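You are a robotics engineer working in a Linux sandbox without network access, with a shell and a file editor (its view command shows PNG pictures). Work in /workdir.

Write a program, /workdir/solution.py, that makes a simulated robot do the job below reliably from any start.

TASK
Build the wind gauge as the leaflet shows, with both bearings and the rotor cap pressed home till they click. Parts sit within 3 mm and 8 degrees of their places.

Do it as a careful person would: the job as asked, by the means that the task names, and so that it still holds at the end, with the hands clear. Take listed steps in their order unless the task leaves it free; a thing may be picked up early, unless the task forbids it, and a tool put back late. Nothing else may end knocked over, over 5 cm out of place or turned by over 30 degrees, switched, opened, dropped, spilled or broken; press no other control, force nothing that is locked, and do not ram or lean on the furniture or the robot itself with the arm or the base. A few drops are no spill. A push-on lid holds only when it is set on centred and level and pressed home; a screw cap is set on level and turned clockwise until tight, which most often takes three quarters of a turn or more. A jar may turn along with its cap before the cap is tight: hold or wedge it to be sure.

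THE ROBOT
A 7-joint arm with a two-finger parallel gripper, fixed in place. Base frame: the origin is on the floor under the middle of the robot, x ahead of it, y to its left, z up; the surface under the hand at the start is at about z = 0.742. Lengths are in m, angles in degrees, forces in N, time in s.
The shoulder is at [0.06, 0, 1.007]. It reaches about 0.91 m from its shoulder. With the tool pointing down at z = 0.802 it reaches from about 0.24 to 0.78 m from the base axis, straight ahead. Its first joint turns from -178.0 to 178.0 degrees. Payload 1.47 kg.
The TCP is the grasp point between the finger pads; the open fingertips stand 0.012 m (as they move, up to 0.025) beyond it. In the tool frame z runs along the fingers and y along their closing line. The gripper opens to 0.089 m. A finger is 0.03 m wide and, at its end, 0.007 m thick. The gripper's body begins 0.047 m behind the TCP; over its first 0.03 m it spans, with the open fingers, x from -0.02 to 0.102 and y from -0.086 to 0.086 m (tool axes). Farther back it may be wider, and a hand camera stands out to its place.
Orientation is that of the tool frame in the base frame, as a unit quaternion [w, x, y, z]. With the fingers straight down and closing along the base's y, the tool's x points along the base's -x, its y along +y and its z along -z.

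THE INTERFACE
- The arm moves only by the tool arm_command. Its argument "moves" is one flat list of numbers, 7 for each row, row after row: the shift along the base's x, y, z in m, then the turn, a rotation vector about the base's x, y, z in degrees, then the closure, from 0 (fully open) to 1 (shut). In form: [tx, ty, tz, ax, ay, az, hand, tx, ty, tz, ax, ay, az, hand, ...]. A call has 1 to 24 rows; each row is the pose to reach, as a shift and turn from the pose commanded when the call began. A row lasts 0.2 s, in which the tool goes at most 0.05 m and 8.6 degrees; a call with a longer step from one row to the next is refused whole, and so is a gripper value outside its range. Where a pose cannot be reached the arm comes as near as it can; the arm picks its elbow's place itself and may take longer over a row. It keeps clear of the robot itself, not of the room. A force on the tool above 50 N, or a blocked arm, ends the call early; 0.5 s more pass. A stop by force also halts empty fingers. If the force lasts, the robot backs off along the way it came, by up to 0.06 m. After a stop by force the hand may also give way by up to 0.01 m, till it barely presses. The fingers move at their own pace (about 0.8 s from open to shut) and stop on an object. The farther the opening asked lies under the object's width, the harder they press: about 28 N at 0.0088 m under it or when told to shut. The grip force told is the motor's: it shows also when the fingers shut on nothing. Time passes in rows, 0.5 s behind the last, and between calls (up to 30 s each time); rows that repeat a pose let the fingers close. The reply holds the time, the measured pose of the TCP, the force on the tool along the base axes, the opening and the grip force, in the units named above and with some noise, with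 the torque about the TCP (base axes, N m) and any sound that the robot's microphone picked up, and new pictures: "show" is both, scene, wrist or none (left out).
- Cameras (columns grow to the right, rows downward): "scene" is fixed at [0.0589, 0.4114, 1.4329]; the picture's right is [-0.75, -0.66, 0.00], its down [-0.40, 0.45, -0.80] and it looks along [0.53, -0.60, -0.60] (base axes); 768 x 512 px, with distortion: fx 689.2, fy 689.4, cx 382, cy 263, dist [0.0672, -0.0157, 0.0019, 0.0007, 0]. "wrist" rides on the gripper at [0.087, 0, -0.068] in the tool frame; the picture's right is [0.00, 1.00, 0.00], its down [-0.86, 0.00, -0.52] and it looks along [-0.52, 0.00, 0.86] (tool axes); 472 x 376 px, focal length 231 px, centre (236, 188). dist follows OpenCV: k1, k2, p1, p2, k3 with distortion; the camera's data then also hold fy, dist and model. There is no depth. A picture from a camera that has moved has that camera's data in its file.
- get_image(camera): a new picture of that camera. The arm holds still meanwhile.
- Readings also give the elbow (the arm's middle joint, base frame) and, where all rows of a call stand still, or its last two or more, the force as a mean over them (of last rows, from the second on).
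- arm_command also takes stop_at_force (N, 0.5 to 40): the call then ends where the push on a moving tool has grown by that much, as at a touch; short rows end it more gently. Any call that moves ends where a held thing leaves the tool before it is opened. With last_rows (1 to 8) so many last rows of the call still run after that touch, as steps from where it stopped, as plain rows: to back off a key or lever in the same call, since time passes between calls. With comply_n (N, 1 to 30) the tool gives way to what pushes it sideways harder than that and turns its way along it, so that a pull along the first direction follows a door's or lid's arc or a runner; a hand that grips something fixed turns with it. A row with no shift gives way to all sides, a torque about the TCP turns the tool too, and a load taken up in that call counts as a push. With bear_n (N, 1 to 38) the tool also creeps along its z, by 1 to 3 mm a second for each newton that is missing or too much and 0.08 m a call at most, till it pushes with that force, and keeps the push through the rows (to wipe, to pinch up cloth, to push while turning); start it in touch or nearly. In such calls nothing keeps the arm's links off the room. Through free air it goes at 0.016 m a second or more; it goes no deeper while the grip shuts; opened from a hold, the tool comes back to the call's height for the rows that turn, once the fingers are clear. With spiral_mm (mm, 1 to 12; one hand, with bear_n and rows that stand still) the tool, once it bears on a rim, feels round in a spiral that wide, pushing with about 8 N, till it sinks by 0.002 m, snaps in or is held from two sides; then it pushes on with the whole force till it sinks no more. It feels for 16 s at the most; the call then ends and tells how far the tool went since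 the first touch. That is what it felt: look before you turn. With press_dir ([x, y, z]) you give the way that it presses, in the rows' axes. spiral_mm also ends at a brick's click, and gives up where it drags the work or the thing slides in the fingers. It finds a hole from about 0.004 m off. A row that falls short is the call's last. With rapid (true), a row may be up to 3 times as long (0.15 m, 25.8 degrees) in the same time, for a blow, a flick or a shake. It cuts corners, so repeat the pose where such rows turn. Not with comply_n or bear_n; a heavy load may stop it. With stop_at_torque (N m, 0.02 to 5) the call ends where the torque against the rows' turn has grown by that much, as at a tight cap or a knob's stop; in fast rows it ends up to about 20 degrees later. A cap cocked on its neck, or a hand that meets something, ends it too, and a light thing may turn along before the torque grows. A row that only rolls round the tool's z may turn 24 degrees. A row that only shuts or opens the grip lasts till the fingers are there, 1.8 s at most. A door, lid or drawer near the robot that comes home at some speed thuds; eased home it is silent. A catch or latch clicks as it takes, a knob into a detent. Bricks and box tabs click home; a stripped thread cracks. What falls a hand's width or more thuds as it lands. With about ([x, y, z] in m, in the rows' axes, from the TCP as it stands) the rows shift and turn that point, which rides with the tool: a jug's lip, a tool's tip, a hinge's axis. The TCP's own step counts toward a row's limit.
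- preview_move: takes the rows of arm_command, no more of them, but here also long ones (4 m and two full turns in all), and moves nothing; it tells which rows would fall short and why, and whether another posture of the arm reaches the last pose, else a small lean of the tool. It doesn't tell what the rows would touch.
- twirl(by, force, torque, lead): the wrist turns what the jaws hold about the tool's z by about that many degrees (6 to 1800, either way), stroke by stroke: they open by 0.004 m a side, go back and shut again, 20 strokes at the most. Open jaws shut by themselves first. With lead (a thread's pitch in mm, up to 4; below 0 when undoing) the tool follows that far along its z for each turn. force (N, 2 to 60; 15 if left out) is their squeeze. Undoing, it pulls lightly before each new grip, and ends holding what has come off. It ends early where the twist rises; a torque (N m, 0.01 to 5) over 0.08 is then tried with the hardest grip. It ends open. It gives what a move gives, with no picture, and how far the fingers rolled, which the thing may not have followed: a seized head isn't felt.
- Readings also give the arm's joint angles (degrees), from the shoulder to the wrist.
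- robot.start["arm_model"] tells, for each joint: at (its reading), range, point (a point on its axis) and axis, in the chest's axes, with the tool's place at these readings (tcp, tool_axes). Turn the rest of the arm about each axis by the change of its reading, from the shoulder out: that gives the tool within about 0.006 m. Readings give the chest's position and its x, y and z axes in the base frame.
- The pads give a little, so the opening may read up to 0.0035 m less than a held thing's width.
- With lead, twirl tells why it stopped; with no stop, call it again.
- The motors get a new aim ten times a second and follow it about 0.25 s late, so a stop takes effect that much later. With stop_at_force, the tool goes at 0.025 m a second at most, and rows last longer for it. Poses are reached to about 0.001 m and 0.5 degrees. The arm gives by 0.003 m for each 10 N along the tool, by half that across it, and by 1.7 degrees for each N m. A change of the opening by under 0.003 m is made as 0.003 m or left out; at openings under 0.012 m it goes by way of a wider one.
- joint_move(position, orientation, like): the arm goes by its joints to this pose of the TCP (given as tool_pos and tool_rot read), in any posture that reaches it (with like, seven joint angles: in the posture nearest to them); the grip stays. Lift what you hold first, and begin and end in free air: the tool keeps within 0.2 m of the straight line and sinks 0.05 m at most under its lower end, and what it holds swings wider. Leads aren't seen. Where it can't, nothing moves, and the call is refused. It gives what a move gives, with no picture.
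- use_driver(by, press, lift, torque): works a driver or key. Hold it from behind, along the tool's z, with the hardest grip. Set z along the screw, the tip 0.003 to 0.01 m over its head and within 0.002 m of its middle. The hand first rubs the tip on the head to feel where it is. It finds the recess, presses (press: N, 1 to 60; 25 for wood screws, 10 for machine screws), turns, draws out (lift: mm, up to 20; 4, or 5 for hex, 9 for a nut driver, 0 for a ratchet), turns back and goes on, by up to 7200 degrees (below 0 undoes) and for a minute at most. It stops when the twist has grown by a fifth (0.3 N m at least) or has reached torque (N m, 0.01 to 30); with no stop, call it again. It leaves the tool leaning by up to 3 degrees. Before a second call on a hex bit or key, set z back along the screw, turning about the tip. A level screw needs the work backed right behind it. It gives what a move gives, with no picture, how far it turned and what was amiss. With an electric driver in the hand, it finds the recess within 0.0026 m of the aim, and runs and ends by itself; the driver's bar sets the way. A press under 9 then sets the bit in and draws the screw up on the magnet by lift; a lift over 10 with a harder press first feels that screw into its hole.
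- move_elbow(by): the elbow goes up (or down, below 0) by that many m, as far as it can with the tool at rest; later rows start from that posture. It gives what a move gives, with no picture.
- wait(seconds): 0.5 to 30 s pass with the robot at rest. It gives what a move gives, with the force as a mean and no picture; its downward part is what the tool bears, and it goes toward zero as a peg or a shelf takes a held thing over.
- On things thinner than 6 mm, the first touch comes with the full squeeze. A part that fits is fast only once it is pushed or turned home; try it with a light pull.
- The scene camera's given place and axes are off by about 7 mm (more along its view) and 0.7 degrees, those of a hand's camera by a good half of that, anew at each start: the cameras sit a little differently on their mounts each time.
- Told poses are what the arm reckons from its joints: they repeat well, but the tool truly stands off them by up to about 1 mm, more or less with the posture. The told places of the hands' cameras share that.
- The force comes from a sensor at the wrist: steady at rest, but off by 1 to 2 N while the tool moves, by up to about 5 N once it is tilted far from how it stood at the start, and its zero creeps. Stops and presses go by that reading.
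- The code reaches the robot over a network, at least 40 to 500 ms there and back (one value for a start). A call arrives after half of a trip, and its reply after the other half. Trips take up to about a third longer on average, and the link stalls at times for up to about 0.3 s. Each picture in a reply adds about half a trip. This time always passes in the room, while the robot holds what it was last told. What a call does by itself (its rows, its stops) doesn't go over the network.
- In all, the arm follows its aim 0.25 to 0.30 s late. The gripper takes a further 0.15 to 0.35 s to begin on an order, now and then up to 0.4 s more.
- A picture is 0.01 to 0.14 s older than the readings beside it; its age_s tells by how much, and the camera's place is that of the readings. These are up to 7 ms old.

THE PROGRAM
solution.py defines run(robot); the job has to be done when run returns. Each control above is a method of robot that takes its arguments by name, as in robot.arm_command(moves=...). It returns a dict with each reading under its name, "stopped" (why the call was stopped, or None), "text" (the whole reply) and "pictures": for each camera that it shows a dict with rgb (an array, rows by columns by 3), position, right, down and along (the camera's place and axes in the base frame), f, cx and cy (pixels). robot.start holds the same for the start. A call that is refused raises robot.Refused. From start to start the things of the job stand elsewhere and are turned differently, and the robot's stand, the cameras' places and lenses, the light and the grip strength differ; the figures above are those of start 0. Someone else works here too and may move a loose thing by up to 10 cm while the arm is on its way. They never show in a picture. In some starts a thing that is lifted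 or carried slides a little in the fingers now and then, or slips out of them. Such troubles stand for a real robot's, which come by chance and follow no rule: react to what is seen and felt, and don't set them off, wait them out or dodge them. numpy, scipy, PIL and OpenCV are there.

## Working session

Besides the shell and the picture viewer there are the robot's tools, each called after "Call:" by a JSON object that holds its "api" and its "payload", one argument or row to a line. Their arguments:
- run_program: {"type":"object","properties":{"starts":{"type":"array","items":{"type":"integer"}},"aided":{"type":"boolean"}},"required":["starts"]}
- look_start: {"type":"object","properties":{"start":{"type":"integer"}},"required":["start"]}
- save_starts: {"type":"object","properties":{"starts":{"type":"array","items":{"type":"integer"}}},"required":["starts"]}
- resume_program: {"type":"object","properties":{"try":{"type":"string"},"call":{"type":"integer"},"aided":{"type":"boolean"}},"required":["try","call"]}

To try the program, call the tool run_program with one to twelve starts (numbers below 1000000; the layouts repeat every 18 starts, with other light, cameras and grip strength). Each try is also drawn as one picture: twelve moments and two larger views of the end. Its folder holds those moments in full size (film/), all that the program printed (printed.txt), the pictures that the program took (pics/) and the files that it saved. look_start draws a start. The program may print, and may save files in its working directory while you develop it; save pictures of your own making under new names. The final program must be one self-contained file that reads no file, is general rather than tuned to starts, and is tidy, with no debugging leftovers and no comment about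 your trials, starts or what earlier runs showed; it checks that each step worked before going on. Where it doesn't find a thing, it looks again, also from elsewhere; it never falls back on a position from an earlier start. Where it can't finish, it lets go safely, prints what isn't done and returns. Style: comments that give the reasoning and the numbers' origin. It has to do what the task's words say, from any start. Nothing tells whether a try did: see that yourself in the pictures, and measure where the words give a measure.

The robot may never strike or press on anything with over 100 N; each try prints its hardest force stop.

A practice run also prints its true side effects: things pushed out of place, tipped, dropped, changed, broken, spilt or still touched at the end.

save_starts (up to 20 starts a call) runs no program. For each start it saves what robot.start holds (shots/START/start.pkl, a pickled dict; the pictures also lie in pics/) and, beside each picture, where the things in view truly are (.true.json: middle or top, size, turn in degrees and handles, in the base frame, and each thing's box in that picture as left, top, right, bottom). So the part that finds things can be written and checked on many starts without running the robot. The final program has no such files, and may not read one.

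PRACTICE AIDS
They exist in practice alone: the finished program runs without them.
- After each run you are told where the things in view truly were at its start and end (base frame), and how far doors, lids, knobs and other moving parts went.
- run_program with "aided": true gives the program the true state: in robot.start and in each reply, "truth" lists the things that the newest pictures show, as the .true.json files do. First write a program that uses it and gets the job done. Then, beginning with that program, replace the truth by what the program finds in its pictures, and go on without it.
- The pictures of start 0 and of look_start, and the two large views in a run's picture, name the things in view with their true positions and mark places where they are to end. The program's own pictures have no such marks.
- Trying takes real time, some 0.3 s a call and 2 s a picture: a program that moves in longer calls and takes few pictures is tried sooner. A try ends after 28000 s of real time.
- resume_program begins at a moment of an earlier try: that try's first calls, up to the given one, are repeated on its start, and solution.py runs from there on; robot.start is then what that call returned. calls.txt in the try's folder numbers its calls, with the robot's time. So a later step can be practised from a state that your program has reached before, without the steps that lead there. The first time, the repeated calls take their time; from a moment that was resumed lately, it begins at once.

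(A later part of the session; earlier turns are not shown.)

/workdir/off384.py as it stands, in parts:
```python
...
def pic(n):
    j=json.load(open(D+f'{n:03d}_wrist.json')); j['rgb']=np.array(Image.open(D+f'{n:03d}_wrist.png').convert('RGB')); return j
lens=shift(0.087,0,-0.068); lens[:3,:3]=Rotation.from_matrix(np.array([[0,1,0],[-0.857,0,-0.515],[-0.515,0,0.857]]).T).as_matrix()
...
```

View /workdir/runs/056_start386/film.png

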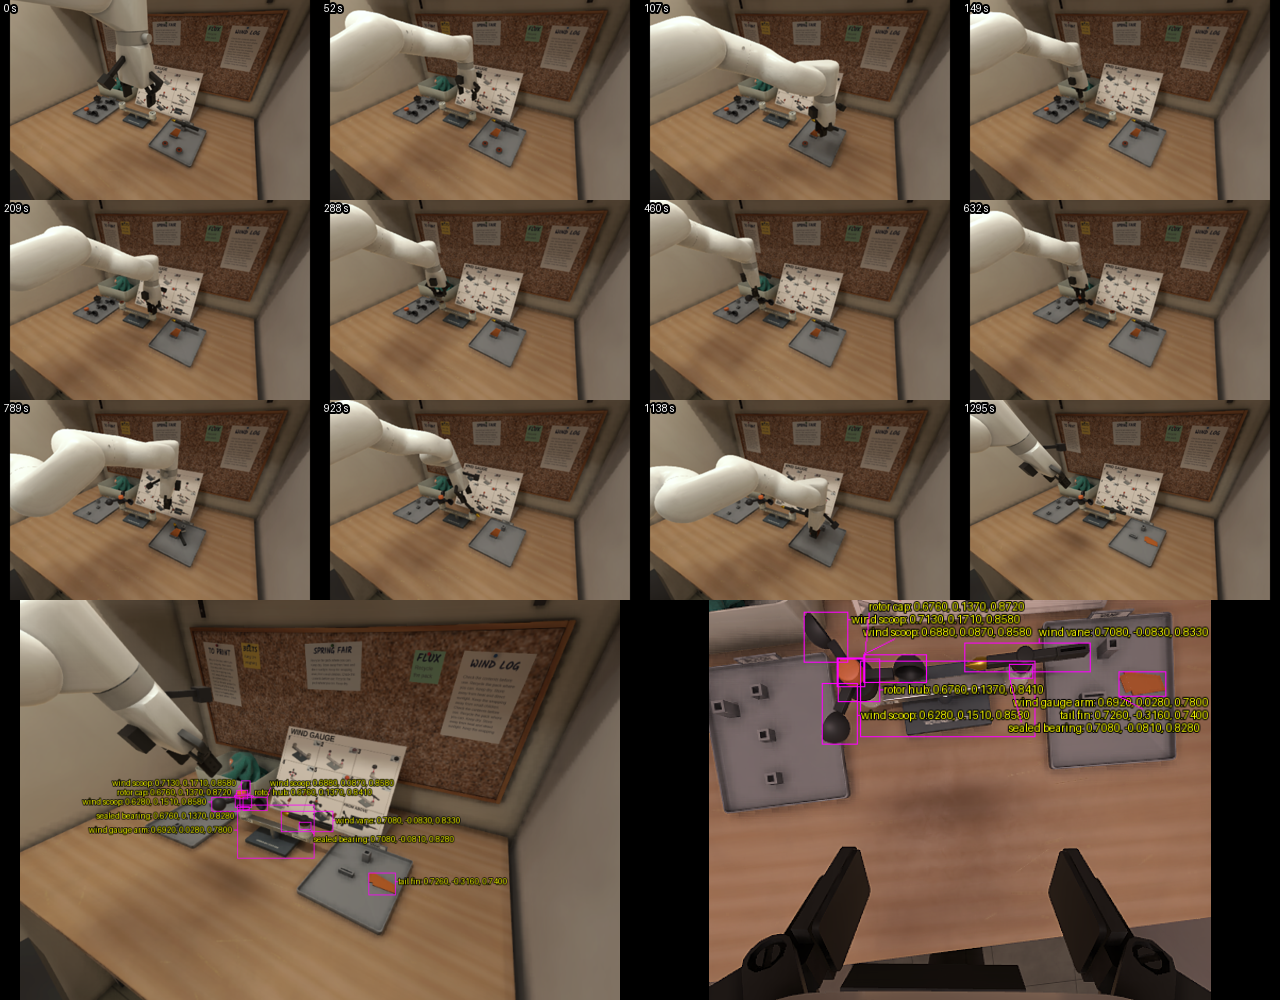

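```bash
cd /workdir && cat src/b_shapes.py src/a_geom.py; ls runs/056_start386/pics | grep png | tr '\n' ' ' | sed 's/_wrist.png//g' | cut -c200-; cat drop5.py; cat drop1.py
```

```text
# The kit's parts. All sizes are in mm, measured by fitting these models to close pictures.
# Each part's x runs along the gauge's arm, from its SPEED end to its DIRECTION end.

def stand_shape():
    """Origin on the table, under the middle of the arm."""
    shape = Shape(3.0).box(-75, 75, 55, 0, 13).box(-129, 129, 11.2, 46, 62).cone([0, 0, 13], [0, 0, 46], 11, 11)
    shape.spacing = 1.5
    for x in (-110, 110):
        shape.cylinder(20, 62, 92, x).circle([x, 0, 92], 15.2)
    return shape


def bearing_shape():
    """Origin in the middle of the lower face."""
    shape = Shape().cylinder(15, 0, 14)
    for radius in (12.4, 7.8, 4.9):
        shape.circle([0, 0, 0], radius).circle([0, 0, 14], radius)
    return shape


def hub_shape():
    """Origin in the middle of the face with the three sockets."""
    shape = Shape().cylinder(23.9, -15.9, 0).cylinder(4.7, -43.5, -16)
    shape.circle([0, 0, 0], 6.9).cone([0, 0, 0], [0, 0, 9.3], 6.9, 6.9).circle([0, 0, 9.8], 6.4)
    shape.cone([0, 0, 10], [0, 0, 17.6], 3.9, 3.9).circle([0, 0, 18.1], 3.4)
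    for angle in (0, 120, 240):
        shape.loop(apply(turn(z=angle), rectangle(8.55, 18.4, 4.9, 0)))
    return shape


def scoop_shape():
    """Origin where the peg meets the bar."""
    shape = Shape(1.0).box(-4.9, 35, 5.8, 0.4, 9.6).box(-4.7, 4.7, 4.7, -11.6, 0)
    return shape.dome([55.8, 0, 4.9], 20.8, [0, 1, 0])


def cap_shape():
    """Origin in the middle of the lower face."""
    shape = Shape().circle([0, 0, 0], 14.9).cone([0, 0, 0], [0, 0, 12.5], 15, 15)
    return shape.circle([0, 0, 14.5], 13.6).circle([0, 0, 0], 4.1).solid([*rectangle(-5, 5, 5, 12), (0, 0, 16)])


def vane_shape():
    """Origin where the shaft meets the boss."""
    shape = Shape().cylinder(11.8, 0, 19.4).cylinder(4.7, -27.5, 0)
    shape.box(-49.8, 41.8, 5.9, 6, 17.8).box(41.8, 82.8, 5.9, 4.5, 18.1)
    shape.cone([-50, 0, 12], [-61, 0, 12], 7.3, 7.3).cone([-63, 0, 12], [-78, 0, 12], 7.0, 0.5)
    shape.spacing = 1.0
    return shape.loop(rectangle(46.05, 78.55, 1.85, 18.1))


def fin_shape():
    """Origin where the middle of the tab meets the blade."""
    blade = [[-20.1, -1.5, 0], [23.8, -1.5, 0], [40.2, -1.5, 55.3], [12.9, -1.5, 55.3]]
    return Shape(1.0).prism(blade, [0, 3, 0]).box(-15.7, 15.7, 1.5, -9.5, 0)


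"""Builds the wind gauge in the leaflet's order: both bearings, hub, three scoops, cap, vane and fin.

Everything is found with the hand camera, by fitting edge models of the kit's parts to its pictures.
The stand serves to calibrate that camera and gives the table's height. Each part is measured again in
the fingers, together with its seat, then felt into the seat and looked at afterwards. Bearings and cap
are pressed until the microphone hears them click. A fallen bearing, hub, cap or vane is sought, brought
upright and set in anew. At the end rotor and vane are checked, and turned into line if they have spun.
"""
from contextlib import suppress
from itertools import product

import cv2
import numpy as np
from scipy.ndimage import map_coordinates
from scipy.spatial import ConvexHull, cKDTree
from scipy.spatial.transform import Rotation

MM = 0.001
UP = np.array([0.0, 0.0, 1.0])
SHOULDER = np.array([0.06, 0.0, 1.007])


# ---------------------------------------------------------------- poses (4 x 4 matrices)

def shift(x=0.0, y=0.0, z=0.0):
    T = np.eye(4)
    T[:3, 3] = x, y, z
    return T


def turn(x=0.0, y=0.0, z=0.0):
    """A rotation vector in degrees as a pose."""
    T = np.eye(4)
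    T[:3, :3] = Rotation.from_rotvec([x, y, z], degrees=True).as_matrix()
    return T


def inv(T):
    return np.linalg.inv(T)


def apply(T, points):
    return np.asarray(points) @ T[:3, :3].T + T[:3, 3]


def rotvec(R):
    return Rotation.from_matrix(R[:3, :3]).as_rotvec(degrees=True)


def yaw_of(T):
    return np.degrees(np.arctan2(T[1, 0] - T[0, 1], T[0, 0] + T[1, 1]))


def tilt_of(T):
    return np.degrees(np.arccos(np.clip(T[2, 2], -1, 1)))


def upright(position, yaw):
    return shift(*position) @ turn(z=yaw)


def wrap(angle, period=360.0):
    return (angle + period / 2) % period - period / 2


def unit(v):
    v = np.asarray(v, float)
    return v / np.maximum(np.linalg.norm(v, axis=-1, keepdims=True), 1e-12)


# ---------------------------------------------------------------- edge models

class Shape:
    """A thing's edges as points with tangents, and convex solids that hide edges.

    It is built from sizes in mm and answers in m.
    """

    def __init__(self, spacing=1.5):
        self.spacing = spacing
        self.points, self.tangents = np.zeros((0, 3)), np.zeros((0, 3))
        self.solids, self.cones, self.domes = [], [], []

    def _steps(self, length):
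        n = max(2, int(round(length / self.spacing)))
        return (np.arange(n)[:, None] + 0.5) / n

    def _add(self, points, tangents):
        self.points = np.vstack([self.points, points * MM])
        self.tangents = np.vstack([self.tangents, np.broadcast_to(tangents, points.shape)])

    @staticmethod
    def _spokes(axis, fractions):
        u = unit(np.cross(axis, [0.3, 0.5, 0.1]))
        return np.cos(2 * np.pi * fractions) * u + np.sin(2 * np.pi * fractions) * np.cross(axis, u)

    def solid(self, corners):
        corners = np.asarray(corners, float) * MM
        planes = np.unique(np.round(ConvexHull(corners).equations, 6), axis=0)
        self.solids.append((planes, corners))
        return self

    def line(self, a, b):
        a, b = np.array(a, float), np.array(b, float)
        self._add(a + (b - a) * self._steps(np.linalg.norm(b - a)), unit(b - a))
        return self

    def loop(self, corners):
        for a, b in zip(corners, np.roll(corners, 1, axis=0)):
            self.line(a, b)
        return self

    def circle(self, centre, radius, axis=UP):
        spokes = self._spokes(axis, self._steps(2 * np.pi * radius))
        self._add(centre + radius * spokes, np.cross(axis, spokes))
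        return self

    def prism(self, corners, depth):
        corners = np.array(corners, float)
        for corner in corners:
            self.line(corner, corner + depth)
        return self.loop(corners).loop(corners + depth).solid(np.vstack([corners, corners + depth]))

    def box(self, x0, x1, half_width, z0, z1):
        return self.prism(rectangle(x0, x1, half_width, z0), [0, 0, z1 - z0])

    def cone(self, a, b, radius_a, radius_b):
        a, b = np.array(a, float), np.array(b, float)
        spokes = self._spokes(unit(b - a), np.arange(24)[:, None] / 24)
        self.cones.append((a, b, radius_a, radius_b))
        return self.solid(np.vstack([a + radius_a * spokes, b + radius_b * spokes]))

    def cylinder(self, radius, z0, z1, x=0.0):
        self.circle([x, 0, z0], radius).circle([x, 0, z1], radius)
        return self.cone([x, 0, z0], [x, 0, z1], radius, radius)

    def dome(self, centre, radius, axis):
        centre, axis = np.array(centre, float), np.array(axis, float)
        spokes = self._spokes(axis, np.arange(16)[:, None] / 16)
        rings = [np.cos(a) * spokes + np.sin(a) * axis for a in np.radians([0, 22, 45, 67, 85])]
        self.domes.append((centre, radius, axis))
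        return self.circle(centre, radius, axis).solid(centre + radius * np.vstack(rings))

    def include(self, other, pose):
        """Add another shape, standing at that pose."""
        def placed(point):
            return apply(pose, point * MM) / MM

        self._add(placed(other.points / MM), other.tangents @ pose[:3, :3].T)
        self.cones += [(placed(a), placed(b), *radii) for a, b, *radii in other.cones]
        self.domes += [(placed(centre), radius, pose[:3, :3] @ axis) for centre, radius, axis in other.domes]
        for _, corners in other.solids:
            self.solid(placed(corners / MM))

    def edges(self, eye):
        """The sharp edges, and the outlines of the round surfaces as seen from eye."""
        seen = Shape(self.spacing)
        seen.points, seen.tangents = self.points, self.tangents
        for a, b, radius_a, radius_b in self.cones:
            axis, ray = unit(b - a), eye / MM - a
            across = ray - axis * (ray @ axis)
            radius_at_eye = radius_a + (radius_b - radius_a) * (ray @ axis) / np.linalg.norm(b - a)
            cos = radius_at_eye / max(np.linalg.norm(across), 1e-9)
            if abs(cos) < 0.8:
                for side in (-1, 1):
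                    spoke = cos * unit(across) + side * np.sqrt(1 - cos ** 2) * np.cross(axis, unit(across))
                    seen.line(a + radius_a * spoke, b + radius_b * spoke)
        for centre, radius, axis in self.domes:
            ray = eye / MM - centre
            cos = min(radius / np.linalg.norm(ray), 1.0)
            spokes = self._spokes(unit(ray), self._steps(2 * np.pi * radius))
            normals = cos * unit(ray) + np.sqrt(1 - cos ** 2) * spokes
            on_dome = normals @ axis > 0
            seen._add(centre + radius * normals[on_dome], np.cross(unit(ray), spokes[on_dome]))
        return seen.points, seen.tangents

    def hides(self, points, eye, margin):
        """Which points lie behind one of the solids, these being grown by margin."""
        hidden = np.zeros(len(points), bool)
        for planes, _ in self.solids:
            outside = points @ planes[:, :3].T + planes[:, 3] - margin
            rate = (eye - points) @ planes[:, :3].T
            rate[np.abs(rate) < 1e-12] = 1e-12
            cut = -outside / rate
            enter = np.where(rate < 0, cut, 0).max(axis=1, initial=0)
            leave = np.where(rate > 0, cut, 1).min(axis=1, initial=1)
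            hidden |= enter < leave
        return hidden

    def corners(self):
        return np.vstack([corners for _, corners in self.solids])

    def distance(self, points):
        """About how far the nearest of the points is from the solids; below zero inside."""
        return min((points @ planes[:, :3].T + planes[:, 3]).max(axis=1).min() for planes, _ in self.solids)


def rectangle(x0, x1, half_width, z):
    return np.array([[x0, -half_width, z], [x1, -half_width, z], [x1, half_width, z], [x0, half_width, z]], float)


99 304 307 318 320 345 347 350 352 357 360 371 373 402 404 407 409 413 417 427 429 451 453 456 470 472 477 480 491 493 496 501 505 509 516 530 534 537 564 567 570 573 584 588 599 602 614 617 628 632 643 646 649 651 655 657 661 665 674 676 678 680 682 684 686 689 691 693 695 697 699 

_line=Builder.line_up; DROPPED=set()
def line(self,step):
    if step.kind is VANE and step.name not in DROPPED:
        DROPPED.add(step.name); arm=self.arm
        rng=np.random.default_rng(int(arm.reply['clock']*10))
        goal,axis=self.seated(step,self.held.pose)
        goal=shift(*-0.04*(self.built['stand'].pose[:3,1]+ahead_of(goal)))@goal
        h=self.safe_height()+0.03; self.rise(h)
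        a,c=split_pose(arm.aim),split_pose(within_reach(at_height(goal,h),MOST_STRETCH))
        p=join_pose(a+(c-a)*rng.uniform(0.0,1.0)**2)
        arm.travel(within_reach(p@turn(x=rng.choice([0,-8,8]))))
        arm.grip(0.05); arm.rest(5); arm.grip(0)
        raise Trouble('SIMULATED DROP')
    return _line(self,step)
Builder.line_up=line
STEPS[:]=[STEPS[1],STEPS[7],STEPS[8]]
def build(self):
    self.find_stand()
    for step in STEPS:
        print('==',step.name,self.arm.reply['clock']); self.do(step); self.done.append(step)
Builder.build=build

def run(robot):
    b=Builder(robot); B.append(b); arm=b.arm
    rng=np.random.default_rng(int(abs(robot.start['pictures']['scene']['position'][0])*1e6))
    try:
        b.find_stand()
        for step in [STEPS[i] for i in (0,6,2,3,8,7)]:
            try:
                if step.parent!='stand': b.built[step.parent]=Body(Shape().box(0,1,1,0,1),b.built['stand'].pose@[s for s in STEPS if s.name==step.parent][0].seat)
                part=b.pick(step)
                arm.travel(shift(z=0.04)@arm.aim,step=0.006)
                goal,axis=b.seated(step,part.pose); goal=shift(z=step.kind.travel+0.02)@goal
                h=b.safe_height(); b.rise(h)
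                a,c=split_pose(arm.aim),split_pose(within_reach(at_height(goal,h),MOST_STRETCH))
                arm.travel(join_pose(a+(c-a)*rng.uniform(0.1,1)))
                arm.grip(FULL_WIDTH); arm.rest(10)
            except Trouble as e: print('TROUBLE',e); b.let_go(step.kind)
            b.built={'stand':b.built['stand']}
        b.survey(SWEEPS[0]); b.survey(SWEEPS[2])
        seen={}
        for l in LOG[-7:]:
            for t in l['truth']: seen[(t['name'],tuple(np.round(t['centre'],2)))]=t
        first=[t for l in LOG[:3] for t in l['truth']]
        for t in seen.values():
            if any(t['name'].endswith(n) for n in MID) and not any(np.linalg.norm(np.subtract(t['centre'],u['centre']))<0.004 for u in first):
                print('DROPPED',t['name'],apply(inv(b.built['stand'].pose),t['centre']).round(3),t['yaw'],t['tilt'])
                p=np.array(t['centre']); b.look_twice(p)
                for side,lean in ((-70,10),(0,0),(70,10)):
                    tool=b.viewpoint(p,0.2,side,lean); b.go_over(at_height(tool,max(tool[2,3],b.table+0.13))); arm.look()
                LOG[-1]['target']=t
    except Exception:
        import traceback; print('CRASH',traceback.format_exc())
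    pickle.dump((LOG,b.mount),open('log.pkl','wb'))
    print('.\n'*3+'-'*3000)
```

```bash
cd /workdir && python3 -c "
from PIL import Image,ImageDraw
ns=[602,614,617,628,632,643,646,649,651]
im=Image.new('RGB',(472*3,376*3))
for i,n in enumerate(ns):
    a=Image.open(f'runs/056_start386/pics/{n}_wrist.png').convert('RGB'); ImageDraw.Draw(a).text((4,4),str(n),fill='yellow'); im.paste(a,(472*(i%3),376*(i//3)))
im.save('m386.png')"; tail -90 runs/056_start386/calls.txt | tr '\n' ';' | sed 's/ s arm_command//g'
```

```text
554 982.9;555 984.5;556 985.5;557 987.6;558 989.8;559 990.7;560 991.5;561 992.4;562 994.9;563 995.7;564 1005.8;565 1006.7;566 1010.1;567 1012.0;568 1015.0;569 1016.7;570 1017.7;571 1019.8;572 1021.2;573 1022.1;574 1022.9;575 1023.9;576 1026.3;577 1027.1;578 1037.6;579 1039.5;580 1042.9;581 1044.8;582 1047.8;583 1049.5;584 1050.6;585 1053.0;586 1054.5;587 1055.4;588 1056.2;589 1057.1;590 1059.7;591 1060.6;592 1070.1;593 1072.5;594 1073.4;595 1075.9;596 1076.7;597 1080.5;598 1112.4;599 1114.0;600 1115.7;601 1116.6;602 1129.8;603 1130.9;604 1133.2;605 1134.0;606 1136.4;607 1138.2;608 1139.1;609 1140.1;610 1141.9;611 1144.0;612 1145.4;613 1147.2;614 1149.5;615 1150.7;616 1153.0;617 1154.6;618 1157.3;619 1158.2;620 1159.7;621 1160.5;622 1162.2;623 1163.1;624 1177.6;625 1178.4;626 1180.9;627 1181.8;628 1184.1;629 1184.9;630 1216.8;631 1217.6;632 1219.9;633 1220.7;634 1223.7;635 1225.3;636 1257.5;637 1258.4;638 1261.1;639 1261.9;640 1263.8;641 1264.7;642 1292.0;643 1294.8;
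```

View /workdir/m386.png

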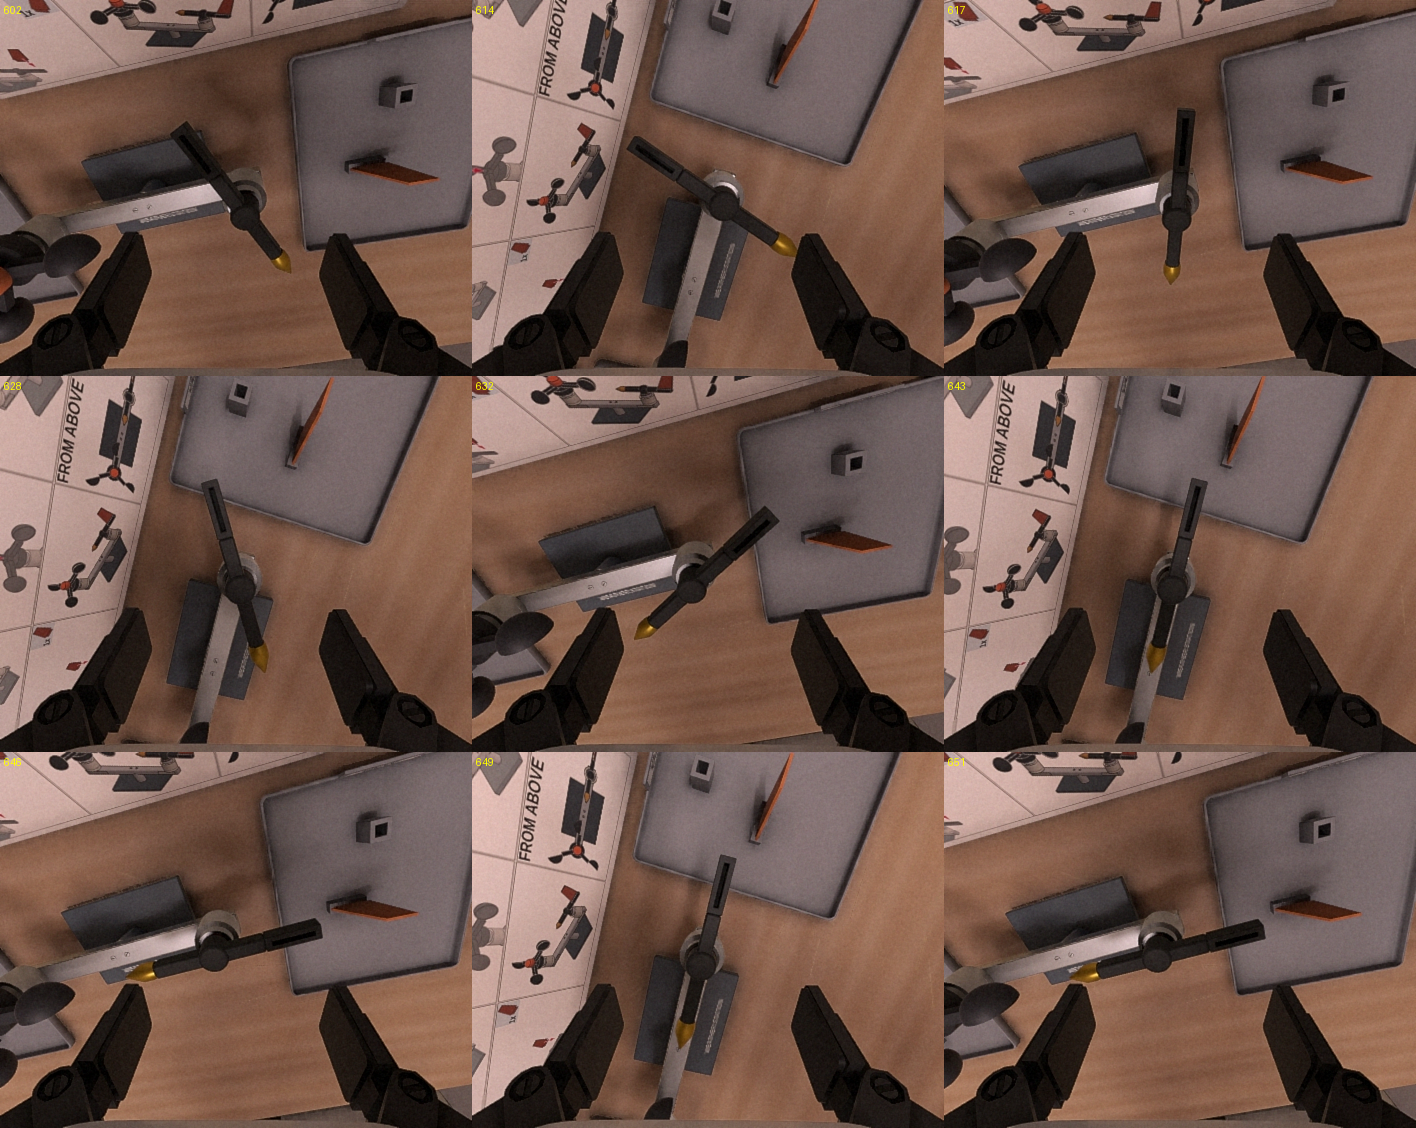

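```bash
cd /workdir && python3 -c "
from PIL import Image,ImageDraw
ns=[655,657,661,665,674,676]
im=Image.new('RGB',(472*3,376*2))
for i,n in enumerate(ns):
    a=Image.open(f'runs/056_start386/pics/{n}_wrist.png').convert('RGB'); ImageDraw.Draw(a).text((4,4),str(n),fill='yellow'); im.paste(a,(472*(i%3),376*(i//3)))
im.save('m386.png')"
```

```text
(no output)
```

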